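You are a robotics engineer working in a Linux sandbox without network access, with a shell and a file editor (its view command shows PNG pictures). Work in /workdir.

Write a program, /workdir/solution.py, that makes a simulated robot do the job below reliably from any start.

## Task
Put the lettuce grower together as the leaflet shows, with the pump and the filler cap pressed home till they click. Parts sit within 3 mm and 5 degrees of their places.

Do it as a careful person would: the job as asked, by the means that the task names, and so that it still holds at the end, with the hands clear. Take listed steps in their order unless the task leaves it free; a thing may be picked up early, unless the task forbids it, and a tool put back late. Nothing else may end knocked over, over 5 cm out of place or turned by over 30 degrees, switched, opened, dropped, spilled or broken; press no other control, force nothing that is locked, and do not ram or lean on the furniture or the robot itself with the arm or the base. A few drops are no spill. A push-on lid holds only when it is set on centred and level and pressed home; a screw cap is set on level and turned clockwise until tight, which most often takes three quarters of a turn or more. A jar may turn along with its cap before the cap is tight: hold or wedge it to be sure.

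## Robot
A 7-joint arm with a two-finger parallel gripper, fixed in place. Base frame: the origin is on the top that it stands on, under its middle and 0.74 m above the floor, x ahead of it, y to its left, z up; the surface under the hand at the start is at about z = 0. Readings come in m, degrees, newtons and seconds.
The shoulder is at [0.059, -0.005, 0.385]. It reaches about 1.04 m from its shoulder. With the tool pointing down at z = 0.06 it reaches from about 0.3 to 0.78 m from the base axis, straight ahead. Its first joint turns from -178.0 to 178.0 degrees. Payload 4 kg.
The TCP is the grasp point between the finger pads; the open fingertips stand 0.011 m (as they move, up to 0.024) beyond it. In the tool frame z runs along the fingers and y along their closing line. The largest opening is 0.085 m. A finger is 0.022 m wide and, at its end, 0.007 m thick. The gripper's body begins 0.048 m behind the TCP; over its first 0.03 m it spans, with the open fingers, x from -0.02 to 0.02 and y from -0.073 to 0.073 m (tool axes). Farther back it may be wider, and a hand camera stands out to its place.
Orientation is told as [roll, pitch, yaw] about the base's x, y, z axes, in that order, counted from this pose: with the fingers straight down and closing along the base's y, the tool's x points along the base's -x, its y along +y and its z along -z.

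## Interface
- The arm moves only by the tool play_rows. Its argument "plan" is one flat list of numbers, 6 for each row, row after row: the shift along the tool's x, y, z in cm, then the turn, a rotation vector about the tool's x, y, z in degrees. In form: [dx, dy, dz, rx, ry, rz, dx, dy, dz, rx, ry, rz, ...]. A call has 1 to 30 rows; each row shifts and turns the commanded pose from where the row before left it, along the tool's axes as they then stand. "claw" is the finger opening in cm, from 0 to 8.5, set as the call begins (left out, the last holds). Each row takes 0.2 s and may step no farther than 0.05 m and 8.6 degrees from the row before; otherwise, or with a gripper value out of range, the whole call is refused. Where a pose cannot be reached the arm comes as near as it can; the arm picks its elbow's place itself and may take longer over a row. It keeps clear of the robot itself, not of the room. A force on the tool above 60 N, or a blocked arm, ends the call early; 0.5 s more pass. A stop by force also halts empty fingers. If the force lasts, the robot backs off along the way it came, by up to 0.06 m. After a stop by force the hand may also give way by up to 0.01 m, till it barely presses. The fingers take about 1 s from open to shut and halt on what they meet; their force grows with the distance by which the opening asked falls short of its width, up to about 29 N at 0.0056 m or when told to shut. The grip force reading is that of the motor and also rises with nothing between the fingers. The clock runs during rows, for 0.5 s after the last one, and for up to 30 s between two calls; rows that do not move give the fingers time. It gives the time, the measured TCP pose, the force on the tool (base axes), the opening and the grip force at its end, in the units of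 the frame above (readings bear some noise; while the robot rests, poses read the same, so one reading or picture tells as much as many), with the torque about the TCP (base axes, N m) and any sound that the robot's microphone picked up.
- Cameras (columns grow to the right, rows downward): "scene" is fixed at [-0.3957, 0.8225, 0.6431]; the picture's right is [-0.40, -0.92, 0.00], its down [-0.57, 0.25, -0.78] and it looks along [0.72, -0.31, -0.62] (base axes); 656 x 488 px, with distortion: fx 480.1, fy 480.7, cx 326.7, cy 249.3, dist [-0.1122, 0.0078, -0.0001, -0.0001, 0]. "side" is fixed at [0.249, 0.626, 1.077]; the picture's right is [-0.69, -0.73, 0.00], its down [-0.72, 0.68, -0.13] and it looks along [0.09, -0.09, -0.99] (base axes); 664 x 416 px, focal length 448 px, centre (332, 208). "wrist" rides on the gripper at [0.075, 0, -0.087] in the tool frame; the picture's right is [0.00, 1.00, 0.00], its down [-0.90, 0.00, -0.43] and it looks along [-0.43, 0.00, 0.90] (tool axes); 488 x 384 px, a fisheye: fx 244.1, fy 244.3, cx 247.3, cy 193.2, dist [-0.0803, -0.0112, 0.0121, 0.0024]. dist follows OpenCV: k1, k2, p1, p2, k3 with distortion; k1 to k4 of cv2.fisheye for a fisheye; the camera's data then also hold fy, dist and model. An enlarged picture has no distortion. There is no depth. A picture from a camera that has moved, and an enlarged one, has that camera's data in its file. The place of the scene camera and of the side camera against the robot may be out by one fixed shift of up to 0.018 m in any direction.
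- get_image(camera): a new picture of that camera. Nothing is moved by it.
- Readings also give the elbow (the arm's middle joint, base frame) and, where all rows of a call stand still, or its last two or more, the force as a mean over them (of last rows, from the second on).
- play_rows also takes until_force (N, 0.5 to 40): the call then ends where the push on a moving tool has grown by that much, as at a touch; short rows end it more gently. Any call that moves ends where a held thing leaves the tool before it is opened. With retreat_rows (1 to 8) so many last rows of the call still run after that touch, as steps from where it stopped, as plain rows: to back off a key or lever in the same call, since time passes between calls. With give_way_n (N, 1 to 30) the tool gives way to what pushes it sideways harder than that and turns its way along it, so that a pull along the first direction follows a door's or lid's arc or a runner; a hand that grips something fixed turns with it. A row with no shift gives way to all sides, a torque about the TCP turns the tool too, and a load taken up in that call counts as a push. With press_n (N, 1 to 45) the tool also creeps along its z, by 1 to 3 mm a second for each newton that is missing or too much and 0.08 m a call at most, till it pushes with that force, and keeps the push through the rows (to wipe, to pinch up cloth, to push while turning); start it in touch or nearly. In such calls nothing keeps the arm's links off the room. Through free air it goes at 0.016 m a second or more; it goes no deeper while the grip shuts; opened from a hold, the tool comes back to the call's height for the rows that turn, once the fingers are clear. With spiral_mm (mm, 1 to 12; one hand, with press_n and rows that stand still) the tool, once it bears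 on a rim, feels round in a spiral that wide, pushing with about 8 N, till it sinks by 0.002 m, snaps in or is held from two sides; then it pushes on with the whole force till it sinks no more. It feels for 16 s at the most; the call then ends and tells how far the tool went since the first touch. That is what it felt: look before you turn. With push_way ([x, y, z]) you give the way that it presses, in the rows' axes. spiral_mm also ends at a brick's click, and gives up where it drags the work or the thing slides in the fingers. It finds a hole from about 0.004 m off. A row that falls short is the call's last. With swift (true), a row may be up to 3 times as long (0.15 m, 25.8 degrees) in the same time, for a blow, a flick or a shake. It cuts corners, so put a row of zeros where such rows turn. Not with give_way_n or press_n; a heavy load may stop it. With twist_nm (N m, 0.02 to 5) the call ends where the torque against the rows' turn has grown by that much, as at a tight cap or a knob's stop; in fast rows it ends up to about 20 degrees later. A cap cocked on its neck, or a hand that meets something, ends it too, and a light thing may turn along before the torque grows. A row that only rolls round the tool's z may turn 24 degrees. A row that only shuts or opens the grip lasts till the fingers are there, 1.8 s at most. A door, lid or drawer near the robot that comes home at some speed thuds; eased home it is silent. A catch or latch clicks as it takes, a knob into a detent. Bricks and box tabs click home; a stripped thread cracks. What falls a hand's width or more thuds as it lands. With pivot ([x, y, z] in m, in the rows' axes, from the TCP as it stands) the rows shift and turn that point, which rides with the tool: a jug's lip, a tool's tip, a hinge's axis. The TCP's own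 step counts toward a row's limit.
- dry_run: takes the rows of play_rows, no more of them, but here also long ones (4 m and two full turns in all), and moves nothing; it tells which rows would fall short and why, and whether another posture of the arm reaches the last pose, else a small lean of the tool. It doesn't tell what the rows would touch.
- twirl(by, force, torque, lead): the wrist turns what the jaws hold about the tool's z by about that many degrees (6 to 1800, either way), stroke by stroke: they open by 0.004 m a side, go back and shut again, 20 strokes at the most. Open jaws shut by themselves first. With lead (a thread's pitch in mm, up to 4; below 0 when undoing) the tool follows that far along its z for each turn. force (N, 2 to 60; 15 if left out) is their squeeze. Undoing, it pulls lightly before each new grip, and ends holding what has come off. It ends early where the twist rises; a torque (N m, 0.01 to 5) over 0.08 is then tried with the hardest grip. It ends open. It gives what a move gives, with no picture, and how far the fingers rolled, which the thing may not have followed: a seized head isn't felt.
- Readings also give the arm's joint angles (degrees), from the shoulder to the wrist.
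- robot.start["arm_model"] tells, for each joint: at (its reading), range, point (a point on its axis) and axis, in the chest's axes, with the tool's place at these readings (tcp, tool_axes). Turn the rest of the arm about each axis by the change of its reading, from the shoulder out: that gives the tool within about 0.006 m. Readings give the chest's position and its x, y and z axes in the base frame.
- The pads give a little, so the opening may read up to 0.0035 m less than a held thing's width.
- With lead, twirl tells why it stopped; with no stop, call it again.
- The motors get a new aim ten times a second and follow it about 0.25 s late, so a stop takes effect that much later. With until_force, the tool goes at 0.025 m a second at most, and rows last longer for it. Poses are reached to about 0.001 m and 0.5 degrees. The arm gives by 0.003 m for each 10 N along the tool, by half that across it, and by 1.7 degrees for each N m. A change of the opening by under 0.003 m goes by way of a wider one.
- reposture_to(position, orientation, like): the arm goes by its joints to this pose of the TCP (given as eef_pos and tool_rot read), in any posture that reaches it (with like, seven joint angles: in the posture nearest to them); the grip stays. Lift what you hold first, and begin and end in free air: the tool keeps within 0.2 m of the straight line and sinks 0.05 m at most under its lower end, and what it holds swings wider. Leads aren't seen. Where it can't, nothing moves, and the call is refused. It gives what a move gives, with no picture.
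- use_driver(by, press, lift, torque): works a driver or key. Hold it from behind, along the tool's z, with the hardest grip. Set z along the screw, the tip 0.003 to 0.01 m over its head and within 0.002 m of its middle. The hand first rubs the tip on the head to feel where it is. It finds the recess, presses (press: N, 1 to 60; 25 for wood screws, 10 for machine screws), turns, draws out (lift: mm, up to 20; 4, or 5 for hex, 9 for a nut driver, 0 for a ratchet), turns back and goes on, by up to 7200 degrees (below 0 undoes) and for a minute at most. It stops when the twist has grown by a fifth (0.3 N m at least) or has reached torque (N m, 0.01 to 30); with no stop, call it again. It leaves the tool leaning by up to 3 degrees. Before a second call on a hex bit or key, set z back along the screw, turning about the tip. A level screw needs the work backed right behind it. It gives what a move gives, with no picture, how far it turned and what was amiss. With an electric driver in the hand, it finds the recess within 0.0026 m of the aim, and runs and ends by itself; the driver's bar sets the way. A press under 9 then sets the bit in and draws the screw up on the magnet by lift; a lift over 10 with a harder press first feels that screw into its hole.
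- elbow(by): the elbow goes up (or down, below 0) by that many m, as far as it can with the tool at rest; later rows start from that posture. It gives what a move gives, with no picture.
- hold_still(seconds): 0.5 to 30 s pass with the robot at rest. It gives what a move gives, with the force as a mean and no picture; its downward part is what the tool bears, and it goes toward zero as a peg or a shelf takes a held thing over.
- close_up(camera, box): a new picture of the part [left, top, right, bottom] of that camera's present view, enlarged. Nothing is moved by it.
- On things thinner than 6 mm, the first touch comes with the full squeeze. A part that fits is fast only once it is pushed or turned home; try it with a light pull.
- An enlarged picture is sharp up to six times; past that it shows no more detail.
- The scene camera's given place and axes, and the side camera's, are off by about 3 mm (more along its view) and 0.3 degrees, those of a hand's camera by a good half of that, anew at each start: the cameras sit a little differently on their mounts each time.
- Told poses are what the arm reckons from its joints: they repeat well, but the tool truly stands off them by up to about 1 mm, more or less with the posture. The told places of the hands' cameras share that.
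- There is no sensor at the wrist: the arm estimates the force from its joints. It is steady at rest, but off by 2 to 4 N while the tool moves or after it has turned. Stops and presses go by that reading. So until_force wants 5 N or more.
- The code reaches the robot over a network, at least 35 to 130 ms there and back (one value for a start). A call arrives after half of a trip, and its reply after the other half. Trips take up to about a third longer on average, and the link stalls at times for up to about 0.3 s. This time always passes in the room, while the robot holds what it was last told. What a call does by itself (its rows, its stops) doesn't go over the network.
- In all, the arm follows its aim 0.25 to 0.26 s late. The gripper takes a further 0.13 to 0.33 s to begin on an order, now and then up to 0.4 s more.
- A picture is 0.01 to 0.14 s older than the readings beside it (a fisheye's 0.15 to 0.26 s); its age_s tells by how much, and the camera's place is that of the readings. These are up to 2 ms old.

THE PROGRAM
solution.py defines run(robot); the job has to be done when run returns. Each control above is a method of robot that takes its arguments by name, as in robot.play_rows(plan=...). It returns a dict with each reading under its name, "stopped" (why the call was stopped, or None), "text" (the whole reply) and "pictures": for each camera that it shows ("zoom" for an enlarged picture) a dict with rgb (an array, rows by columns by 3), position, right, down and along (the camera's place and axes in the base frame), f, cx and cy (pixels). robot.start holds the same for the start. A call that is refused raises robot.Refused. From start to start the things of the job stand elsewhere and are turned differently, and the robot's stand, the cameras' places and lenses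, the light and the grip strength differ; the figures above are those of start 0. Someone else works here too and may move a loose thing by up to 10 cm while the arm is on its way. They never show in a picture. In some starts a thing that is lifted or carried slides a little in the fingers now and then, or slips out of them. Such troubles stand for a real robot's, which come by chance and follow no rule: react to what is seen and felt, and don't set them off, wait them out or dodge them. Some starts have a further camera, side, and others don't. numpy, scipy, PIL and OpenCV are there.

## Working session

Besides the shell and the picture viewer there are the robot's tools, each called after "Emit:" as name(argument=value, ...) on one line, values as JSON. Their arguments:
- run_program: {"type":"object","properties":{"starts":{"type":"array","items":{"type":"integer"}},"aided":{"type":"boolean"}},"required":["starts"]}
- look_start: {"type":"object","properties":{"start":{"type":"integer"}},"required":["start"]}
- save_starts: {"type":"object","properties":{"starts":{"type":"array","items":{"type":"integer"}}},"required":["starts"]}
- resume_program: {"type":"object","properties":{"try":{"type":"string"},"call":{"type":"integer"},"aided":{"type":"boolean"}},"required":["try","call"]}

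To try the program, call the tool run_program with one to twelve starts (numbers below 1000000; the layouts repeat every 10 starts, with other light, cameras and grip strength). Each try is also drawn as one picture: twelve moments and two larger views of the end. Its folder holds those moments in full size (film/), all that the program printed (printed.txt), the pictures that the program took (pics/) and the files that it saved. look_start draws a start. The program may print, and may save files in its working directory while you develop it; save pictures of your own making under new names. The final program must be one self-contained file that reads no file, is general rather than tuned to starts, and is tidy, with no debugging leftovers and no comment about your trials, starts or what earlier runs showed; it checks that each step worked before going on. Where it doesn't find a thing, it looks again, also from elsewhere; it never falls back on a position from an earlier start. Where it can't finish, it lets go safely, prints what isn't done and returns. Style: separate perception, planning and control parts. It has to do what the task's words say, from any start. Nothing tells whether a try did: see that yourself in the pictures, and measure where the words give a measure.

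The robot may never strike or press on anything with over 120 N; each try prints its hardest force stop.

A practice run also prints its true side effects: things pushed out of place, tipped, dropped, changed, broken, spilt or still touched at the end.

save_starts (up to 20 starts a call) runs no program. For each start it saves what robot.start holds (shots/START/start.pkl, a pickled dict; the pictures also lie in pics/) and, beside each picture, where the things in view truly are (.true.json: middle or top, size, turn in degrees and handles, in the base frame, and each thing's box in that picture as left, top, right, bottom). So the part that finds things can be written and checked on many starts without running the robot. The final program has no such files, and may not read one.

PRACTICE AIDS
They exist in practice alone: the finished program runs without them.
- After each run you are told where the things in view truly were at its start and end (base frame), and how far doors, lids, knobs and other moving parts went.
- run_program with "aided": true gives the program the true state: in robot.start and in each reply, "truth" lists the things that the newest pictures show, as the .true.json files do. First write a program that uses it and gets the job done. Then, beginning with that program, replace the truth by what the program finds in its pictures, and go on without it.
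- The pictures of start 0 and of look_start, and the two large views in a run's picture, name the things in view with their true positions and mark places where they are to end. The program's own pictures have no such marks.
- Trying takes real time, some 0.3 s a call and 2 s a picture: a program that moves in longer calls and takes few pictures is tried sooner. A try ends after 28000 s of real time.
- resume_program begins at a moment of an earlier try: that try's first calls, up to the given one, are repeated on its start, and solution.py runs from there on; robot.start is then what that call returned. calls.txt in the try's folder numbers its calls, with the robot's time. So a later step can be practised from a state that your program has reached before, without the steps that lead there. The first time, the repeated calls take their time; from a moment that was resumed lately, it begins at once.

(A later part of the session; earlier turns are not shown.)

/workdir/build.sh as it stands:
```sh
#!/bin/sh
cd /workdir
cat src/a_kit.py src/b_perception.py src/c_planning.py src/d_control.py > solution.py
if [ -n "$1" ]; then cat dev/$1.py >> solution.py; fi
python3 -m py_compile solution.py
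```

```bash
cd /workdir; cat src/c_planning.py
```

```text
# =============================================================================
# Planning
# =============================================================================

class Mishap(Exception):
    """A step did not go as planned; the part has to be looked for and tried again."""


SHOULDER = np.array([60.0, 0.0, 385.0])
JOINT_COMFORT = np.array([(-165, 165), (-115, 115), (-120, 120), (24, 141),
                          (-160, 160), (-110, 110), (-162, 162)])
SWIVELS = (-20, -45, 5, -70, 30)    # angles of the third joint, which swings the elbow aside
CRUISE_HEIGHT = 350.0
CROSSING_HEIGHT = 100.0             # nothing that the hand carries crosses the board lower than this


def azimuth(point):
    return np.degrees(np.arctan2(point[1] - SHOULDER[1], point[0] - SHOULDER[0]))


def radius(point):
    return np.linalg.norm(point[:2] - SHOULDER[:2])


def polar(angle, distance, z):
    return np.array([SHOULDER[0] + distance * np.cos(np.radians(angle)),
                     SHOULDER[1] + distance * np.sin(np.radians(angle)), z])


def steps_between(start, goal):
    """Evenly spaced poses after start, up to goal."""
    shift, turn = goal.p - start.p, rotation_vector(start.R.T @ goal.R)
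    count = int(np.ceil(max(np.linalg.norm(shift) / 30, np.linalg.norm(turn) / 10)))
    return [Pose(start.R @ rotation(turn * i / count), start.p + shift * i / count)
            for i in range(1, count + 1)]


class Kinematics:
    """The arm's joints, from the model that the robot gives at the start."""

    def __init__(self, start):
        model = start["arm_model"]
        chest = Pose(np.transpose(start["chest axes"]), 1000 * np.array(start["chest position"]))
        self.home = np.array(model["at"])
        self.points = chest.apply(1000 * np.array(model["point"]))
        self.axes = unit(np.array(model["axis"]) @ chest.R.T)
        self.tool = chest @ Pose(Rotation.from_matrix(np.transpose(model["tool_axes"])).as_matrix(),
                                 1000 * np.array(model["tcp"]))

    def forward(self, joints):
        """The tool's pose and each joint's point and axis."""
        R, p, points, axes = np.eye(3), np.zeros(3), [], []
        for point, axis, turn in zip(self.points, self.axes,
                                     rotation(self.axes * (joints - self.home)[:, None])):
            points.append(R @ point + p)
            axes.append(R @ axis)
            R, p = R @ turn, p + R @ (point - turn @ point)
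        return Pose(R, p) @ self.tool, np.array(points), np.array(axes)

    def solve(self, joints, goal, free=np.ones(7)):
        """The joint angles at a pose, reached by the least motion; None if they are a strain."""
        if np.linalg.norm(goal.p - 310 * goal.R[:, 2] - SHOULDER) > 730:
            return None
        for _ in range(30):
            tool, points, axes = self.forward(joints)
            error = np.append(goal.p - tool.p, 300 * np.radians(rotation_vector(goal.R @ tool.R.T)))
            if np.linalg.norm(error) < 1.5:
                return joints if self.comfortable(joints, points) else None
            jacobian = np.vstack([np.cross(axes, tool.p - points).T, 300 * axes.T]) * free
            step = jacobian.T @ np.linalg.solve(jacobian @ jacobian.T + 30 * np.eye(6), error)
            joints = wrap(joints + np.degrees(step) * min(1, 0.4 / np.abs(step).max()))
        return None

    @staticmethod
    def comfortable(joints, points):
        links = np.vstack([np.linspace(points[a], points[b], 12) for a, b in ((1, 3), (3, 5), (5, 6))])
        off_mast = np.linalg.norm(links[:, :2] - MAST_AXIS, axis=1).min() - MAST_RADIUS
        return off_mast > 72 and ((joints > JOINT_COMFORT[:, 0]) & (joints < JOINT_COMFORT[:, 1])).all()

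    def posture(self, goal, swivel):
        """Joint angles for a pose, with the elbow up and the third joint at swivel."""
        seed = [azimuth(goal.p) + 0.6 * swivel, 35, swivel, 90, 0, 55,
                wrap(180 + goal.yaw - azimuth(goal.p) + 0.4 * swivel)]
        return self.solve(np.array(seed), goal, free=np.arange(7) != 2)

    def track(self, joints, poses):
        """The joint angles after a way through the poses; None if the arm cannot follow it."""
        for pose in itertools.chain(*map(steps_between, poses, poses[1:])):
            previous, joints = joints, self.solve(joints, pose)
            if joints is None or np.abs(joints - previous).max() > 22:
                return None
        return joints


@dataclass(eq=False)
class Part:
    """A part of the kit, where it was last seen and where it belongs on the tank."""
    kind: Kind
    pose: Pose = None
    seat: Pose = None
    fitted: bool = False


def leaflet_steps():
    """Each part's kind and its seat in the tank's frame, in the leaflet's order."""
    steps = [(PUMP, (98, 0, 8)), (DECK, (0, 0, 70)), (CAP, (105, 0, 82))]
    for kind, z in ((BASKET, 42), (POD, 46), (DOME, 85)):
        steps += [(kind, (x, 0, z)) for x in HOLES]
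    steps += [(POST, (0, SOCKET_Y, 20)), (HOOD, (0, 0, 219))]
    return [(kind, Pose(p=place)) for kind, place in steps]


class World:
    """What is known about the tank and the parts."""

    def __init__(self):
        self.tank = None
        self.first_tank = None      # where the tank stood at first, which tells where the board is
        self.parts = []

    def loose(self, kind=None):
        return [part for part in self.parts if not part.fitted and kind in (None, part.kind)]

    def has_fitted(self, kind):
        return any(part.fitted and part.kind is kind for part in self.parts)

    def move_tank(self, pose):
        for part in self.parts:
            if part.fitted:
                part.pose = pose @ self.tank.inverse() @ part.pose
        self.tank = pose

    def solids(self, *without):
        """The boxes of the tank and of every part but those named."""
        boxes = TANK.solid.at(self.tank) if self.tank else NO_BOXES
        for part in self.parts:
            if part not in without:
                boxes += part.kind.solid.at(part.pose)
        return boxes

    def obstacles(self, *without):
        behind = BEHIND_TANK.at(self.first_tank) if self.first_tank else NO_BOXES
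        return STAND + behind + self.solids(*without)


@dataclass(eq=False)
class Handling:
    """How a part is to be taken and set down."""
    grip: Pose              # the tool in the part's frame
    pick: Pose              # the tool where it takes the part
    place: Pose             # the tool where it leaves it


def opening_for(kind):
    return min(MAX_OPENING, kind.width + 24)


def hover_height(kind):
    return 75 if kind is POST else 60


def aiming_height(kind):
    """How far over its seat a part is lined up: clear of the mouth even if it has slid."""
    return kind.entry + 10 + slide_margin(kind)


def slide_margin(kind):
    return 25 if kind.period else 7


def laden_hand(kind, in_hand):
    """The hand with a part in it, and the room that the part takes if it slides."""
    sunk = in_hand @ Pose(p=-(slide_margin(kind) - 7) * UP)
    return hand_boxes(kind.width) + kind.solid.at(in_hand) + kind.solid.at(sunk)


def grip_on(kind, yaw, lean):
    """The tool's pose in the frame of a standing part."""
    axes = hand_axes(yaw, lean)
    corner = 0 if kind is POST else 7 * abs(np.sin(np.radians(lean)))
    pinch = np.array(kind.pinch) + (4 + corner) * UP
    return Pose(axes, pinch - (fingertip(kind.width) - 4) * axes[:, 2])


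def turned_to(pose, yaw, grip):
    """A round part's pose, spun about its own axis so that the tool has this yaw."""
    return pose @ Pose.level(0, 0, 0, yaw - (pose @ grip).yaw)


def approach_gap(hand, tool, obstacles):
    """The hand's least clearance on its way straight down to a pose."""
    return min(hand.at(tool.moved(rise * UP)).gap(obstacles, 8) for rise in (0, 30, 70))


def handlings(kinematics, world, part, seat, tool):
    """Grips that are free and within reach at both ends of a part's way, the roomiest first."""
    kind, obstacles = part.kind, world.obstacles(part)
    taking, leaving = hand_boxes(opening_for(kind)), hand_boxes(kind.width + 8)
    spins = np.arange(-180, 180, 15)
    options = []
    for lean in kind.leans:
        grips = [grip_on(kind, yaw, lean) for yaw in kind.grip_yaws or spins - part.pose.yaw]
        picks = [(grip, approach_gap(taking, part.pose @ grip, obstacles)) for grip in grips]
        if kind.period:
            ends = [(grip, gap, seat @ Pose.level(0, 0, 0, turn) @ grip)
                    for grip, gap in picks for turn in np.arange(0, 360, kind.period)]
            ends = [(*end, approach_gap(leaving, end[2], obstacles)) for end in ends]
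        else:
            places = [seat @ grip_on(kind, yaw, lean) for yaw in spins]
            places = [(place, approach_gap(leaving, place, obstacles)) for place in places]
            ends = [(*pick, *place) for pick in picks for place in places]
        for grip, pick_gap, place, place_gap in ends:
            if min(pick_gap, place_gap) > -1:
                pick = part.pose @ grip
                cost = (16 - pick_gap - place_gap + 0.25 * abs(lean - kind.leans[0])
                        + 0.08 * abs(wrap(place.yaw - pick.yaw))
                        + 0.03 * abs(wrap(pick.yaw - tool.yaw))
                        + 0.06 * abs(wrap(place.yaw - world.tank.yaw - 180)))
                options.append((cost, Handling(grip, pick, place)))
    verdicts = {}

    def reachable(pose, top):
        key = (*pose.p.round(), *pose.R.round(2).flat)
        if key not in verdicts:
            postures = (kinematics.posture(pose.at_height(top), swivel) for swivel in SWIVELS)
            verdicts[key] = any(joints is not None and kinematics.solve(joints, pose) is not None
                                for joints in postures)
        return verdicts[key]

    for _, handling in sorted(options, key=lambda option: option[0]):
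        top = max(150 + handling.grip.p[2], handling.place.p[2] + aiming_height(kind) + 8)
        if reachable(handling.pick, top) and reachable(handling.place, top):
            yield handling


def arc(start, goal, turn):
    """Poses from start to goal on a curve round the robot, with the tool turning by turn."""
    sweep_angle = wrap(azimuth(goal.p) - azimuth(start.p))
    rest = rotation_vector(start.R.T @ rotation(-turn * UP) @ goal.R)
    count = int(max(1, np.linalg.norm(goal.p - start.p) / 25, abs(turn) / 8, np.linalg.norm(rest) / 6))
    return [Pose(rotation(t * turn * UP) @ start.R @ rotation(t * rest),
                 polar(azimuth(start.p) + t * sweep_angle,
                       (1 - t) * radius(start.p) + t * radius(goal.p),
                       (1 - t) * start.p[2] + t * goal.p[2]))
            for t in np.linspace(0, 1, count + 1)]


def way_out(start, body, obstacles):
    """The poses that take a body, if need be, from under something to where it can rise."""
    above = obstacles.centre[:, 2] - obstacles.half[:, 2] > body.at(start).lowest() + 25
    roofs = Boxes(obstacles.R[above], obstacles.centre[above], obstacles.half[above])

    def headroom(pose):
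        return min(body.at(pose.moved(rise * UP)).gap(roofs, 12) for rise in range(15, 121, 15))

    if headroom(start) > min(3, body.at(start).gap(roofs, 12) - 1):
        return [start]
    lifted = start.moved(8 * UP)
    for distance, angle in itertools.product(range(20, 161, 15), range(0, 360, 30)):
        way = rotation(angle * UP)[:, 0]
        if headroom(lifted.moved(distance * way)) >= 10 and all(
                body.at(lifted.moved(step * way)).gap(obstacles, 12) > 2
                for step in range(10, distance + 1, 10)):
            return [start, lifted, lifted.moved(distance * way)]
    return [start]


def crossing(start, goal, turn, heights, body, obstacles):
    """The lowest clear curve from over start to over goal; None if there is none."""
    for z in heights:
        poses = arc(start.at_height(max(z, start.p[2])), goal.at_height(max(z, goal.p[2])), turn)
        if all(body.at(pose).lowest() > CROSSING_HEIGHT and body.at(pose).gap(obstacles, 15) >= 12
               for pose in poses):
            return poses
    return None


@dataclass
class Trip:
    """The legs of a path and, if the posture has to change first, where and to what."""
    legs: list
    end_joints: np.ndarray
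    station: Pose = None
    station_joints: np.ndarray = None


def plan_route(kinematics, joints, start, goal, body, obstacles):
    """A trip up, across and down that the arm can follow from its posture; or None."""
    exits = way_out(start, body, obstacles)
    sweep_angle = wrap(azimuth(goal.p) - azimuth(start.p))
    turn = wrap(joints[6] + goal.yaw - start.yaw - sweep_angle) - joints[6] + sweep_angle
    for floor in sorted({goal.p[2], min(start.p[2], goal.p[2])}, reverse=True):
        poses = crossing(exits[-1], goal, turn, np.arange(floor, 520, 12), body, obstacles)
        end_joints = poses and kinematics.track(joints, [*exits, *poses, goal])
        if end_joints is not None:
            return Trip([[pose] for pose in exits[1:]] + [poses[:1], poses[1:], [goal]], end_joints)
    return None


def station_near(goal, reach):
    """A pose high over everything, at a given reach, on the way to or from a goal."""
    return Pose(goal.R, polar(azimuth(goal.p), reach, max(CRUISE_HEIGHT, goal.p[2])))


def trips(kinematics, joints, start, goal, body, obstacles):
    """Clear ways to a goal: directly, then by way of stations where the posture is changed."""
    direct = plan_route(kinematics, joints, start, goal, body, obstacles)
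    if direct:
        yield direct
    for reach, swivel in itertools.product((np.clip(radius(goal.p), 380, 560), 470), SWIVELS):
        station = station_near(goal, reach)
        posture = kinematics.posture(station, swivel)
        trip = posture is not None and plan_route(kinematics, posture, station, goal, body, obstacles)
        if trip:
            yield Trip(trip.legs, trip.end_joints, station, posture)


def can_carry(kinematics, world, part, handling, joints):
    """Whether the arm, from its posture over a part, can take it and bring it to its place."""
    kind, pick, place = part.kind, handling.pick, handling.place
    over_place = place.moved(aiming_height(kind) * UP)
    joints = kinematics.track(joints, [pick.moved(hover_height(kind) * UP), pick])
    carry = joints is not None and plan_route(
        kinematics, joints, pick, over_place, laden_hand(kind, handling.grip.inverse()),
        world.obstacles(part))
    return bool(carry) and kinematics.track(carry.end_joints, [over_place, place]) is not None


def plan_fetch(kinematics, world, part, seat, joints, start, width):
    """A handling of a part, and a trip to over it, from which its whole way can be done."""
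    body = hand_boxes(max(width, opening_for(part.kind)))
    for handling in itertools.islice(handlings(kinematics, world, part, seat, start), 12):
        hover = handling.pick.moved(hover_height(part.kind) * UP)
        for trip in trips(kinematics, joints, start, hover, body, world.obstacles()):
            if can_carry(kinematics, world, part, handling, trip.end_joints):
                return handling, trip
    raise Mishap(f"no grip on the {part.kind.name} is free and within reach")


def plan_rise(kinematics, joints, start, body, obstacles):
    """Legs of a path up to cruising height, drawing the hand in where the arm is stretched."""
    for reach in (np.clip(radius(start.p), 380, 600), 470):
        trip = plan_route(kinematics, joints, start, station_near(start, reach), body, obstacles)
        if trip:
            return trip.legs
    exits = way_out(start, body, obstacles)
    return [[pose] for pose in (*exits[1:], exits[-1].moved(90 * UP), station_near(start, 470))]


def viewpoint(target, yaw, height):
    """A pose, fingers down, from which the wrist camera has a target in mid-picture."""
    axes = hand_axes(yaw)
    ahead = 0.3 * (height - CAMERA_IN_HAND[2] - target[2]) - CAMERA_IN_HAND[0]
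    return Pose(axes, np.append(target[:2], height) + ahead * axes[:, 0])
```

```bash
cd /workdir; cat src/d_control.py
```

```text
# =============================================================================
# Control
# =============================================================================

class Arm:
    """Moves the arm and the fingers, and keeps the robot's latest readings."""

    def __init__(self, robot):
        self.robot = robot
        self.kinematics = Kinematics(robot.start)
        self.reply = robot.start
        self.aim = self.tool
        self.clicked = False

    @property
    def tool(self):
        turn = Rotation.from_euler("xyz", self.reply["tool_rot"], degrees=True).as_matrix()
        return Pose(turn @ FINGERS_DOWN, 1000 * np.array(self.reply["eef_pos"]))

    @property
    def width(self):
        return 1000 * self.reply["width"]

    @property
    def joints(self):
        return np.array(self.reply["joint angles"])

    def play(self, rows, **options):
        """Plays rows; tells whether all of them ran."""
        for first in range(0, len(rows), 30):
            plan = [round(float(value), 5) for row in rows[first:first + 30] for value in row]
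            self.reply = self.robot.play_rows(plan=plan, **options)
            self.clicked |= any(word in str(self.reply.get("heard")) for word in ("snap", "click"))
            if self.reply["stopped"]:
                self.aim = self.tool
                return False
        return True

    def rows_to(self, goal, step):
        shift, turn = goal.p - self.aim.p, rotation_vector(self.aim.R.T @ goal.R)
        count = int(np.ceil(max(np.linalg.norm(shift) / step, np.linalg.norm(turn) / 8.4) - 1e-3))
        rows = [[*(shift @ self.aim.R @ rotation(turn * i / count) / (10 * count)), *(turn / count)]
                for i in range(count)]
        self.aim = goal
        return rows

    def follow(self, legs, step=45.0, **options):
        """Passes through the poses of each leg, with a short rest after each leg."""
        rows = []
        for leg in legs:
            moves = [row for pose in leg for row in self.rows_to(pose, step)]
            rows += moves + [[0] * 6] * bool(moves)
        return self.play(rows + [[0] * 6], **options)

    def settle(self, goal):
        """Brings the tool to a near pose as exactly as it can."""
        for _ in range(3):
            self.aim = self.tool
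            distance, angle = self.aim.apart(goal)
            if distance < 0.35 and angle < 0.25:
                break
            if not self.follow([[goal]], step=20):
                return False
        return True

    def feel_to(self, goal, force, step=2.0):
        """Creeps to a pose; tells whether it got there without meeting anything."""
        return self.play(self.rows_to(goal, step) + [[0] * 6], until_force=force)

    def set_fingers(self, width):
        self.play([[0] * 6], claw=float(np.clip(width, 0, MAX_OPENING)) / 10)

    def reposture(self, goal, joints):
        angles = Rotation.from_matrix(goal.R @ FINGERS_DOWN).as_euler("xyz", degrees=True)
        try:
            self.reply = self.robot.reposture_to(position=(goal.p / 1000).tolist(),
                                                 orientation=angles.tolist(), like=joints.tolist())
        except self.robot.Refused as refusal:
            raise Mishap(f"the arm cannot change its posture: {refusal}") from None
        self.play([[0] * 6])
        self.aim = self.tool


class Eye:
    """Takes pictures with the wrist camera."""

    def __init__(self, arm):
        self.arm = arm
        self.mount = np.zeros(6)

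    def view_of(self, picture):
        return View(picture, self.arm.tool, self.arm.width, self.mount)

    def look(self):
        return self.view_of(self.arm.robot.get_image(camera="wrist")["pictures"]["wrist"])

    def zoom(self, view, points):
        """An enlarged picture of the points and what lies round them."""
        pixels, size = view.project(points), np.array(view.rgb.shape[1::-1])
        half = np.clip(0.6 * np.ptp(pixels, axis=0).max() + 8, 40, 150)
        centre = np.clip((pixels.min(0) + pixels.max(0)) / 2, half, size - half)
        box = [int(value) for value in (*(centre - half), *(centre + half))]
        return self.view_of(self.arm.robot.close_up(camera="wrist", box=box)["pictures"]["zoom"])


class Job:
    """Puts the grower together, part by part, checking each step."""

    def __init__(self, robot):
        self.arm = Arm(robot)
        self.eye = Eye(self.arm)
        self.world = World()
        self.held = None        # the part in the fingers
        self.in_hand = None     # its pose in the tool frame

    # ---- getting about ------------------------------------------------------

    def body(self):
        return laden_hand(self.held.kind, self.in_hand) if self.held else hand_boxes(self.arm.width)

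    def check_hold(self):
        if self.held and abs(self.arm.width - self.held.kind.width) > 6:
            raise Mishap(f"the {self.held.kind.name} has left the fingers")

    def follow(self, legs, **options):
        arrived = self.arm.follow(legs, step=30 if self.held else 45, **options)
        self.check_hold()
        if not arrived or self.arm.tool.apart(legs[-1][-1])[0] > 12:
            self.arm.aim = self.arm.tool
            raise Mishap(f"the arm stopped short: {self.arm.reply['stopped']}")

    def rise(self):
        arm = self.arm
        if arm.aim.p[2] < CRUISE_HEIGHT - 5:
            self.follow(plan_rise(arm.kinematics, arm.joints, arm.aim, self.body(),
                                  self.world.obstacles(self.held)))

    def fly_to(self, goal, joints):
        """Goes by the joints, high over everything, to a pose at cruising height or above."""
        self.rise()
        self.arm.reposture(goal, joints)
        self.check_hold()

    def take(self, trip, **options):
        if trip.station:
            self.fly_to(trip.station, trip.station_joints)
        self.follow(trip.legs, **options)

    def travel(self, goal):
        arm = self.arm
        trip = next(trips(arm.kinematics, arm.joints, arm.aim, goal, self.body(),
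                          self.world.obstacles(self.held)), None)
        if trip is None:
            raise Mishap("there is no clear path")
        self.take(trip)

    # ---- finding things -----------------------------------------------------

    def look_at(self, target, yaws, height=CRUISE_HEIGHT):
        """A picture of a spot from the first of the yaws at which the arm can get near it."""
        for pull, yaw, swivel in itertools.product((0, 60, 120, 200), yaws, SWIVELS):
            goal = viewpoint(target, yaw, height)
            goal = station_near(goal, np.clip(radius(goal.p), 250 + pull, 700 - pull))
            joints = self.arm.kinematics.posture(goal, swivel)
            if joints is not None:
                self.fly_to(goal, joints)
                break
        return self.eye.look()

    def find_tank(self):
        """Looks about, farther and farther from where the hand is, till the tank shows."""
        ahead = azimuth(self.arm.tool.p)
        angles = sorted(range(-120, 121, 40), key=lambda angle: abs(wrap(angle - ahead)))
        for angle in (None, *angles):
            view = (self.eye.look() if angle is None
                    else self.look_at(polar(angle, 480, 0), [angle - 90, angle], 430))
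            found = search(TANK, [view], Area(Pose(p=view.camera.p), 520, 520))
            if found and found[0].good(0.45):
                self.world.tank = self.world.first_tank = found[0].pose
                return
        raise Mishap("the tank is nowhere to be seen")

    def calibrate(self):
        """Learns how the camera sits on the hand by seeing the tank from several sides."""
        centre, views = self.world.tank.apply((0, 0, TANK.size[2])), []
        for turn in (-290, -210, -130, -50):
            self.travel(viewpoint(centre, azimuth(centre) + turn, 215))
            views.append(self.eye.look())
        rough = locate(TANK, self.world.tank, views)
        sighting = fit(TANK.outlines, rough.pose, views, reaches=(6, 4, 2.5, 1.5, 1.5),
                       mount_play=MOUNT_PLAY)
        note("calibrate", sighting, views, TANK.outlines)
        if not sighting.good(0.5):
            raise Mishap("the tank does not show clearly")
        self.eye.mount += sighting.mount
        self.world.tank = sighting.pose

    def survey(self):
        """Finds the loose parts on the board to both sides of the tank."""
        views, tank = [], self.world.tank
        spots = [tank.apply((*spot, 0)) for spot in ((-330, 40), (-280, -170), (0, -90), (280, -60))]
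        for spot in sorted(spots, key=azimuth):
            views.append(self.look_at(spot, [azimuth(spot) - 150, azimuth(spot) - 90]))
        self.world.parts = [part for part in self.world.parts if part.fitted]
        for kind in (DECK, HOOD, CAP, PUMP, BASKET, POD, DOME, POST):
            wanted = KIT[kind] - sum(part.kind is kind for part in self.world.parts)
            found = search(kind, views, Area(tank @ Pose(p=(0, -90, 0)), 560, 230)) if wanted else []
            found = [s for s in found if s.seen > 0.2 and colour_share(kind, s.pose, views) > 0.3
                     and kind.solid.at(s.pose).gap(self.world.solids()) > -6]
            for sighting in found[:wanted]:
                note("survey " + kind.name, sighting, views, kind.outlines)
                self.world.parts.append(Part(kind, sighting.pose))

    def close_looks(self, part):
        """A picture from here; for the slim post also one from the side and two of its top."""
        views = [self.eye.look()]
        if part.kind is POST:
            here, top = self.arm.aim, part.pose.apply(circle(18, POST.size[2]))
            side = here.R[:, 1] * -np.sign(here.R[:2, 1] @ (here.p - SHOULDER)[:2])
            views.append(self.eye.zoom(views[0], top))
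            self.follow([[here.moved(85 * side)]])
            views.append(self.eye.look())
            views.append(self.eye.zoom(views[2], top))
            self.follow([[here]])
        return views

    def refind(self, part, views):
        """Updates a loose part's pose from close pictures; tells how far it was off."""
        kind, others = part.kind, self.world.solids(part)
        sighting = locate(kind, part.pose, views, others=others)
        note("refind " + kind.name, sighting, views, kind.outlines)
        if not (sighting.good(0.38) and colour_share(kind, sighting.pose, views) > 0.3):
            found = [s for s in search(kind, views, Area(Pose(p=part.pose.p), 160, 160), others=others)
                     if s.good(0.5) and colour_share(kind, s.pose, views) > 0.3
                     and kind.solid.at(s.pose).gap(others) > -6]
            if not found:
                raise Mishap(f"the {kind.name} is not where it was")
            sighting = min(found, key=lambda s: s.pose.apart(part.pose)[0])
            note("moved " + kind.name, sighting, views, kind.outlines)
        distance, angle = sighting.pose.apart(part.pose)
        part.pose = sighting.pose
        return max(distance, angle)

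    def between_fingers(self, part):
        """Whether the part still stands where the fingers are about to close."""
        view = self.eye.look()
        if part.kind is not POST:
            return self.refind(part, [view]) < 3
        sighting = fit(POST.outlines, part.pose, [view], play=(0, 1, 0, 0, 0, 0))
        note("between post", sighting, [view], POST.outlines)
        return sighting.good(0.5)

    def refind_tank(self, view):
        """Updates the tank's pose from its rim or, once that is covered, from the deck."""
        deck = next((part for part in self.world.parts if part.fitted and part.kind is DECK), None)
        kind, pose = (DECK, deck.pose) if deck else (TANK, self.world.tank)
        others = self.held.kind.solid.at(view.tool @ self.in_hand) if self.held else NO_BOXES
        for part in self.world.parts:
            if part.fitted and part is not deck:
                others += part.kind.solid.at(part.pose)
        outlines = DECK.outlines if deck else TANK.outlines[:3]
        sighting = fit(outlines, pose, [view], play=(2, 2, 0, 0, 0, 1), others=others)
        note("base " + kind.name, sighting, [view], outlines, others)
        if not sighting.good(0.4):
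            raise Mishap("the tank is not where it was")
        self.world.move_tank(sighting.pose @ pose.inverse() @ self.world.tank)

    def check_in_hand(self, view):
        """Updates the held part's pose in the fingers."""
        kind = self.held.kind
        pose = view.tool @ self.in_hand
        rough = locate_in_hand(kind, pose, [view], wide=True)
        note("rough " + kind.name, rough, [view], kind.outlines, was=pose)
        if kind in (DECK, HOOD):
            views = [view]
        elif kind is POST:
            views = [self.eye.zoom(view, rough.pose.apply(oblong(25, 25, 1, 0))), view]
        else:
            views = [self.eye.zoom(view, rough.pose.apply(kind.outlines[-1].points))]
        pads = Pose.level(*view.tool.p, view.tool.yaw)
        firm = fit(kind.outlines, pose, views, play=(3 * (kind is POST), 1, 0, 0.3, 0, 0.3), frame=pads)
        note("firm " + kind.name, firm, views, kind.outlines, was=pose)
        slid = locate_in_hand(kind, rough.pose, views, wide=False)
        note("held " + kind.name, slid, views, kind.outlines, was=pose)
        sighting = slid if slid.support > firm.support + 0.12 else firm
        if sighting.support > 0.4:
            self.in_hand = view.tool.inverse() @ sighting.pose

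    # ---- handling parts -----------------------------------------------------

    def draw_out(self):
        """Eases the post up out of its holder, turning the hand a little where it binds."""
        arm, start = self.arm, self.arm.aim
        for turn in (0, 0, 2, -2, 4, -4, 6, -6):
            turned = start.nudged(self.held.pose, (0, 0, 0, 0, 0, turn))
            arm.follow([[turned.at_height(arm.tool.p[2])]], step=2)
            arm.feel_to(turned.moved((POST.entry + 5) * UP), force=7, step=4)
            note("draw", f"{turn} {arm.tool.p[2] - start.p[2]:.1f} {arm.reply['contact_force']}")
            if arm.tool.p[2] > start.p[2] + POST.entry - 3:
                return
        raise Mishap("the post sticks in its holder")

    def pick(self, part, seat):
        """Takes hold of a part, looking again on the way in case it has been moved."""
        kind, arm = part.kind, self.arm
        for _ in range(5):
            handling, trip = plan_fetch(arm.kinematics, self.world, part, seat,
                                        arm.joints, arm.aim, arm.width)
            self.take(trip, claw=opening_for(kind) / 10)
            hover = arm.aim
            if self.refind(part, self.close_looks(part)) > 15:
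                continue
            goal = part.pose @ handling.grip
            arm.settle(goal.at_height(hover.p[2]))
            if arm.feel_to(goal, force=9, step=5):
                arm.play([[0] * 6])
                if self.between_fingers(part):
                    break
            note("descent", arm.reply["stopped"])
            self.follow([[arm.tool.at_height(hover.p[2])]])
        else:
            raise Mishap(f"the fingers cannot get round the {kind.name}")
        arm.set_fingers(0)
        self.held, self.in_hand = part, arm.tool.inverse() @ part.pose
        self.in_hand.p[1] = handling.grip.inverse().p[1]
        self.check_hold()
        if kind is POST:
            self.draw_out()
        return handling

    def seated_tool(self, seat, place_yaw):
        """The tool's pose at which the held part is in its seat."""
        kind, grip = self.held.kind, self.in_hand.inverse()
        if not kind.period:
            return turned_to(seat, place_yaw, grip) @ grip
        return min((seat @ Pose.level(0, 0, 0, turn) @ grip for turn in np.arange(0, 360, kind.period)),
                   key=lambda tool: abs(wrap(tool.yaw - place_yaw)))

    def seat_of(self, part):
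        if part.kind is HOOD:
            post = next(p for p in self.world.parts if p.kind is POST)
            top = post.pose.apply((0, 0, POST.size[2]))
            seat = self.world.tank @ part.seat
            return seat.moved((top - seat.apply((0, SOCKET_Y, 0))) * (1, 1, 0))
        return self.world.tank @ part.seat

    def line_up(self, part, place_yaw):
        """Brings the held part over its seat; gives the tool's pose at which it will be home."""
        kind, lift = part.kind, aiming_height(part.kind) * UP
        for _ in range(3):
            goal = self.seated_tool(self.seat_of(part), place_yaw)
            if kind is DECK:
                self.travel(goal.moved(lift + self.world.tank.R @ (0, -125, 0)))
                self.refind_tank(self.eye.look())
                goal = self.seated_tool(self.seat_of(part), place_yaw)
            self.travel(goal.moved(lift))
            view = self.eye.look()
            self.check_in_hand(view)
            if kind is not DECK:
                self.refind_tank(view)
            before, goal = goal, self.seated_tool(self.seat_of(part), place_yaw)
            distance, angle = goal.apart(before)
            if distance < 8 and angle < 3:
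                break
        self.arm.settle(goal.moved((kind.entry + 12) * UP))
        return goal

    def insert(self, part, place_yaw):
        """Lines the held part up and lowers it till it is home."""
        kind, arm = part.kind, self.arm
        for attempt in range(4):
            goal = self.line_up(part, place_yaw)
            self.check_hold()
            arm.clicked = False
            arm.feel_to(goal.moved(-5 * UP), force=13 if kind.clicks else 7)
            self.check_hold()
            proud = arm.tool.p[2] - goal.p[2]
            note("insert", f"proud {proud:.1f} F {arm.reply['contact_force']} click {arm.clicked}")
            if proud < (25 if kind is POST else 3.5):
                return
            self.follow([[arm.tool.at_height(goal.p[2] + aiming_height(kind))]])
        raise Mishap(f"the {kind.name} does not go into its place")

    def let_go(self):
        part, arm = self.held, self.arm
        part.pose = arm.tool @ self.in_hand
        self.held = None
        arm.set_fingers(part.kind.width + 8)
        self.follow([[arm.aim.moved(hover_height(part.kind) * UP)]])

    def verify(self, part):
        kind, seat = part.kind, self.seat_of(part)
        views = self.close_looks(part)
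        if kind is HOOD:
            seat = seat.nudged(seat @ Pose(p=(0, SOCKET_Y, 0)), (0, 0, 0, 3.5, 0, 0))
        others = self.world.solids(part) if kind is POST else NO_BOXES
        sighting = fit(kind.outlines, seat, views, play=(3, 3, 3, 2, 2, free_turn(kind, 2)), others=others)
        note("verify " + kind.name, sighting, views, kind.outlines, others, was=seat)
        part.pose, part.fitted = sighting.pose if kind is POST else seat, True

    def fit_part(self, kind, seat):
        parts = self.world.loose(kind)
        if not parts:
            raise Mishap(f"no loose {kind.name} is to be seen")
        part = min(parts, key=lambda p: p.pose.apart(self.world.tank)[0])
        part.seat = seat
        handling = self.pick(part, self.seat_of(part))
        self.insert(part, handling.place.yaw)
        self.let_go()
        self.verify(part)

    def recover(self):
        """Sets down what is held, gets clear and looks the board over again."""
        if self.held and abs(self.arm.width - self.held.kind.width) <= 6:
            part = self.held
            goal = self.seated_tool(part.pose, (part.pose @ self.in_hand.inverse()).yaw)
            self.travel(goal.moved(50 * UP))
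            self.arm.feel_to(goal.moved(-10 * UP), force=7)
            self.let_go()
        self.held = None
        self.rise()
        self.survey()

    def do_step(self, kind, seat):
        for _ in range(3):
            try:
                return self.fit_part(kind, seat)
            except Mishap as mishap:
                note("mishap", str(mishap))
                self.recover()
        raise Mishap(f"the {kind.name} could not be fitted")

    def run(self):
        try:
            self.find_tank()
            self.survey()
            self.calibrate()
            for kind, seat in leaflet_steps():
                self.do_step(kind, seat)
            self.rise()
        except Mishap as mishap:
            print("Not done:", mishap)
            note("mishap", str(mishap))


def run(robot):
    Job(robot).run()
```

```bash
cd /workdir; cat dev/shim.py dev/lib.py dev/show.py dev/calls.py dev/ed.py dev/x1.py dev/plan_test.py; ls runs; nproc; free -g; df -h /workdir
```

```text
# ---- development shim ----
import pickle, traceback, time as _time
REC = dict(calls=[], notes=[])
_STATE = dict(truth={}, job=None)


class _Recorder:
    def __init__(self, robot):
        self._r = robot; self.start = robot.start; self.Refused = robot.Refused
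        REC['start'] = self._slim(robot.start)

    def _slim(self, r):
        r = dict(r)
        if 'pictures' in r:
            r['pictures'] = {k: {**p, 'rgb': cv2.imencode('.png', np.ascontiguousarray(p['rgb']), [cv2.IMWRITE_PNG_COMPRESSION, 1])[1]} for k, p in r['pictures'].items()}
        return r

    def __getattr__(self, name):
        def call(**kw):
            r = getattr(self._r, name)(**kw)
            for p in (r.get('pictures') or {}).values(): p['call'] = len(REC['calls'])
            if r.get('truth') and r.get('pictures'): _STATE['truth'] = r['truth']
            REC['calls'].append((name, kw, self._slim(r)))
            if r.get('heard') or (r.get('stopped') and 'until_force' not in kw):
                note('event', f"{name} heard={r.get('heard')} stopped={str(r.get('stopped'))[:120]} w={r.get('width')} at={r.get('eef_pos')}")
            return r
        return call


def _snapshot(job):
    P = lambda p: p and (p.R.copy(), p.p.copy())
    return dict(tank=P(job.world.tank), parts=[(p.kind.name, P(p.pose), P(p.seat), p.fitted, p is job.held) for p in job.world.parts],
                in_hand=P(job.in_hand), aim=P(job.arm.aim), mount=job.eye.mount.copy())


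def _restore(job, snap):
    P = lambda p: p and Pose(*p)
    kinds = {k.name: k for k in KIT}
    job.world.tank = P(snap['tank']); job.world.parts = [Part(kinds[n], P(a), P(b), f) for n, a, b, f, h in snap['parts']]
    job.held = next((p for p, s in zip(job.world.parts, snap['parts']) if s[4]), None)
    job.in_hand = P(snap['in_hand']); job.arm.aim = P(snap['aim']); job.eye.mount[:] = snap['mount']


def note(tag, s=None, views=(), outlines=None, others=NO_BOXES, was=None):
    d = dict(tag=tag, call=len(REC['calls']), truth=_STATE['truth'])
    if isinstance(s, Sighting):
        box = lambda b: (b.R, b.centre, b.half)
        d.update(pose=(s.pose.R, s.pose.p), q=(s.support, s.firmness, s.seen), mount=_STATE['job'].eye.mount.copy(), dmount=s.mount,
                 views=[(v.picture.get('call'), v.tool.R, v.tool.p) for v in views], outlines=[(o.cue, o.points) for o in outlines], others=box(others),
                 was=None if was is None else (was.R, was.p))
    else:
        d['text'] = str(s)
    d['snap'] = _snapshot(_STATE['job'])
    REC['notes'].append(d)
    if tag == 'mishap':
        print(len(REC['calls']), d['text'])
        _STATE['job'].arm.robot.get_image(camera='scene')
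        _STATE['job'].arm.robot.get_image(camera='wrist')


def run(robot):
    job = _STATE['job'] = Job(_Recorder(robot))
    try:
        job.run()
    except Exception:
        print(traceback.format_exc()[-900:])
    finally:
        REC['end'] = robot.get_image(camera='scene').get('truth')
        pickle.dump(REC, open('rec.pkl', 'wb'))
import sys,pickle,time,json
src=''.join(open(f'/workdir/src/{n}.py').read() for n in('a_kit','b_perception','c_planning','d_control'))
open('/tmp/sol_mod.py','w').write(src); sys.path.insert(0,'/tmp')
from sol_mod import *
import sol_mod as S
np.set_printoptions(precision=1,suppress=True,linewidth=160)
def toolpose(pos,rot): return Pose(Rotation.from_euler('xyz',rot,degrees=True).as_matrix()@FINGERS_DOWN,np.array(pos)*1000)
def oldview(p,mount): return View(p,toolpose(*p['tool'][:2]),p['tool'][2]*1000,mount)
def overlay(view,items,size=488,crop=None):
    im=np.ascontiguousarray(np.asarray(view.picture['rgb'])[...,::-1]); im=np.clip((im/255.)**0.7*255,0,255).astype(np.uint8)
    x0,y0,w=0,0,max(im.shape[:2])
    if crop is not None:
        c=view.project(crop[0]); w=2*crop[1]*view.focal/np.linalg.norm(crop[0]-view.camera.p); x0,y0=c[0]-w/2,c[1]-w/2
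    k=size/w
    im=cv2.warpAffine(im,np.array([[k,0,-x0*k],[0,k,-y0*k]]),(size,size),flags=cv2.INTER_CUBIC)
    for it in items:
        outs,pose=it[:2]; others=it[2] if len(it)>2 else NO_BOXES
        for o in outs:
            sp,n,_=silhouette(o,pose,view,others)
            if len(sp)<3: continue
            off,g=find_edges(view,sp,n,o.cue,1.5)
            ok=np.abs(np.nan_to_num(off,nan=99))<np.maximum(1,0.55*np.linalg.norm(g,axis=1))
            for u,gd in zip((view.project(sp)-[x0,y0])*k,ok): cv2.circle(im,tuple(int(round(t)) for t in u),1 if size>300 else 0,(255,255,0) if gd else (255,0,255),-1)
    return im
def mont(T,c=3,out='/workdir/v.png'):
    T=T+[np.zeros_like(T[0])]*(-len(T)%c)
    cv2.imwrite(out,np.vstack([np.hstack(T[i:i+c]) for i in range(0,len(T),c)]))
def label(im,t): cv2.putText(im,t,(3,14),0,0.45,(0,255,255)); return im
def fmt(s): return f'({s.pose.p[0]:.1f},{s.pose.p[1]:.1f},{s.pose.p[2]:.1f} y{s.pose.yaw:.1f}) s{s.support:.2f} f{s.firmness:.2f} v{s.seen:.2f}'
NAMES={'tank':'grower tank','pump':'water pump','deck':'grow deck','filler cap':'filler cap','basket':'net basket','pod':'seed pod','dome':'clear dome','post':'lamp post','hood':'lamp hood'}
CENTRE={'tank':(0,13,39),'pump':(0,0,24),'deck':(0,0,15),'filler cap':(0,0,8),'basket':(0,0,27.5),'pod':(0,0,31),'dome':(0,0,19),'post':(0,0,110),'hood':(0,31,12.3)}
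KINDS={k.name:k for k in KIT}
class Rec:
    def __init__(s,run):
        import glob
        s.dir=sorted(glob.glob(f'/workdir/runs/{run}*'))[0]; s.d=pickle.load(open(s.dir+'/rec.pkl','rb')); s.calls=s.d['calls']; s.notes=s.d['notes']
    def reply(s,i):
        r=dict(s.calls[i][2] if i is not None else s.d['start'])
        if r.get('pictures'): r['pictures']={k:{**p,'rgb':cv2.imdecode(p['rgb'],1)} for k,p in r['pictures'].items()}
        return r
    def view(s,i,mount=None):
        r=s.reply(i); p=list(r['pictures'].values())[0]; p['call']=i
        j=i
        while j>=0 and 'eef_pos' not in s.calls[j][2]: j-=1
        q=s.calls[j][2] if j>=0 else s.d['start']
        return View(p,toolpose(q['eef_pos'],q['tool_rot']),q['width']*1000,s.mount() if mount is None else mount)
    def mount(s): return [n['mount'] for n in s.notes if 'mount' in n][-1].copy()
    def views(s,n): return [s.view(v[0],n['mount']+n['dmount']) for v in n['views']]
def kind_of(tag): return next((k for k in NAMES if tag.endswith(k)),None)
def true_err(name,pose,truth):
    c=pose.apply(CENTRE[name]); L=[t for t in truth or [] if t['name']==NAMES[name]]
    if not L: return None
    t=min(L,key=lambda t:np.linalg.norm(np.array(t['centre'])*1000-c))
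    return c-np.array(t['centre'])*1000,wrap(pose.yaw-t['yaw'],KINDS[name].period) if KINDS[name].period else 0,t['tilt']
def line(n):
    if 'text' in n: return f"{n['call']:4d} {n['tag']}: {n['text']}"
    P=Pose(*n['pose']); o=f"{n['call']:4d} {n['tag']:17s} s{n['q'][0]:.2f} f{n['q'][1]:.2f} v{n['q'][2]:.2f}"
    k=kind_of(n['tag']); e=true_err(k,P,n['truth']) if k else None
    o+=f" err {e[0]} y{e[1]:.1f} tilt {P.tilt:.1f}/{e[2]}" if e else f" at {P.p} y{P.yaw:.1f}"
    if n['was']: o+=f" d {P.p-n['was'][1]}"
    if n['dmount'].any(): o+=f" m {np.array2string(n['dmount'],precision=2)}"
    return o
def picture(r,n,vi=0,size=340):
    v=r.views(n)[vi]; outs=[Outline(c,p) for c,p in n['outlines']]; P=Pose(*n['pose'])
    pts=P.apply(np.vstack([o.points for o in outs])); R=np.ptp(pts,axis=0).max()
    crop=(pts.mean(0),R*0.9) if v.fisheye and R<100 else None
    return label(overlay(v,[(outs,P,Boxes(*n['others']))],size,crop),f"{n['call']} {n['tag']} {n['q'][0]:.2f}")
from lib import *
import re
r=Rec(sys.argv[1]); pat=sys.argv[2] if len(sys.argv)>2 else '.'
N=[n for n in r.notes if re.search(pat,f"{n['call']} {n['tag']}")]
for n in N: print(line(n))
if len(sys.argv)>3:
    c=int(sys.argv[3]); mont([picture(r,n,vi,min(680,1380//c)) for n in N if 'pose' in n for vi in (range(len(n['views'])) if len(sys.argv)>4 else [0])],c)
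print('calls',len(r.calls),'time',[c[2].get('time_s') for c in r.calls if c[2].get('time_s')][-1])
from lib import *
r=Rec(sys.argv[1])
for i in range(int(sys.argv[2]),min(len(r.calls),int(sys.argv[3]))):
    n,kw,rep=r.calls[i]
    if 'eef_pos' in rep:
        p=np.array(kw.get('plan',[])).reshape(-1,6)
        print(i,n[:4],len(p),{k:v for k,v in kw.items() if k not in('plan','position','orientation','like')} or '',np.array(rep['eef_pos'])*1000,rep['tool_rot'],'F',rep['contact_force'],'w%.1f'%(1000*rep['width']),np.array(rep['joint angles']).round().astype(int) if len(sys.argv)>4 else '',rep.get('heard') or '',(rep['stopped'] or '')[:45])
    else: print(i,n)
def sub(f,*pairs):
    p=f'/workdir/src/{f}.py'; s=open(p).read()
    for a,b in zip(pairs[::2],pairs[1::2]):
        assert s.count(a)==1,(s.count(a),a[:80])
        s=s.replace(a,b)
    open(p,'w').write(s)
def block(f,start,end,new):
    p=f'/workdir/src/{f}.py'; s=open(p).read(); assert s.count(start)==1,(s.count(start),start)
    i=s.index(start); j=s.index(end,i+len(start)) if end else len(s)
    open(p,'w').write(s[:i]+new+s[j:])

Kinematics.__init__=lambda s,start:None
def note(*a,**k): pass
def run(robot):
    a=Arm(robot)
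    def show(t):
        r=a.reply; print(t,r['eef_pos'],r['tool_rot'],r.get('mean force'),r['wrist_torque'],r['width'],(r['stopped'] or '')[:40])
    show('s'); home=a.aim; F=Pose(p=(687,553,100))
    for yaw in (2,0,-1,-2,-2.7,-4,-5,-6):
        g=home.nudged(F,np.array([0,0,0,0,0,yaw]))
        a.follow([[g]],step=2); show(f'yaw {yaw}')
        a.feel_to(g.moved(10*UP),5,2); show('   up')
        a.follow([[g]],step=3)
    g=home.nudged(F,np.array([0,0,0,0,0,-2.7]))
    a.follow([[g]],step=2)
    a.follow([[g.moved(60*UP)]],step=10); show('up')
    print([t for t in robot.get_image(camera='wrist')['truth'] if 'post' in t['name'] or 'board' in t['name']])
    a.follow([[a.aim.moved((-60,-60,0))]],step=10); show('up')
    v=Eye(a).look(); Eye(a).zoom(v,np.array([[667,533,12],[707,573,45.]]))
from lib import *
def world_for(dx,dy):
    w=World(); L=lambda x,y,yaw=180:Pose.level(x+dx,y+dy,12,yaw); w.tank=w.first_tank=L(322,408)
    w.parts=[Part(DECK,L(88,448,-90)),Part(HOOD,L(-92.5,453,-90)),Part(PUMP,L(217,548,0)),Part(CAP,L(297,548,0)),Part(POST,L(687,553))]
    w.parts+=[Part(DOME,L(x,553,0)) for x in(402,487,572)]+[Part(POD,L(x,443,0)) for x in(517,597,677)]+[Part(BASKET,L(x,353,0)) for x in(522,602,682)]
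    return w
if __name__=='__main__':
  K=Kinematics(pickle.load(open('../shots/0/start.pkl','rb')))
  for off in((0,0),(50,-150)):
    w=world_for(*off); tool=Pose(hand_axes(-10),(322+off[0],408+off[1],215)); J=K.posture(tool,-40)
    for kind,seat in leaflet_steps():
        t=time.time(); part=min(w.loose(kind),key=lambda p:p.pose.apart(w.tank)[0]); seat=w.tank@seat
        try: h,trip=plan_fetch(K,w,part,seat,J,tool,50)
        except Mishap as m: print(m); part.fitted=True; part.pose=seat; continue
        pick,place=h.pick,h.place; J1=K.track(trip.end_joints,[trip.legs[-1][-1],pick]); over=place.moved(aiming_height(kind)*UP)
        c=plan_route(K,J1,pick,over,laden_hand(kind,h.grip.inverse()),w.obstacles(part)); J2=K.track(c.end_joints,[over,place])
        print(f"{kind.name:10s} yaw {pick.yaw:4.0f}->{place.yaw:4.0f} lean {180-pick.tilt:3.0f} st {trip.station and trip.station_joints[2]} gaps {approach_gap(hand_boxes(opening_for(kind)),pick,w.obstacles(part)):.0f} {approach_gap(hand_boxes(kind.width+8),place,w.obstacles(part)):.0f}",
              'z',round(trip.legs[-2][-1].p[2]),(round(c.legs[-2][0].p[2]),len(c.legs)),J1[[2,3,5,6]].round(),J2[[2,3,5,6]].round(),round(time.time()-t,1))
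        part.fitted=True; part.pose=seat; tool=place.moved(hover_height(kind)*UP); J=K.track(J2,[place,tool])
002_start5
003_start0
003_start5
004_start0
005_start0
006_start0
007_start0
008_start0
009_start0
010_start0
011_start0
012_start0
013_start0
014_start0
015_start0
015_start1
016_start20
016_start21
016_start22
016_start23
017_start20
018_start20
019_start20
019_start21
019_start24
020_start21
020_start24
020_start25
020_start29
2
               total        used        free      shared  buff/cache   available
Mem:               3           0           3           0           0           3
Swap:              0           0           0
Filesystem      Size  Used Avail Use% Mounted on
/dev/vda        252G  2.6G   79G   4% /
```

```bash
cd /workdir; ./build.sh shim
```

```text
(no output)
```

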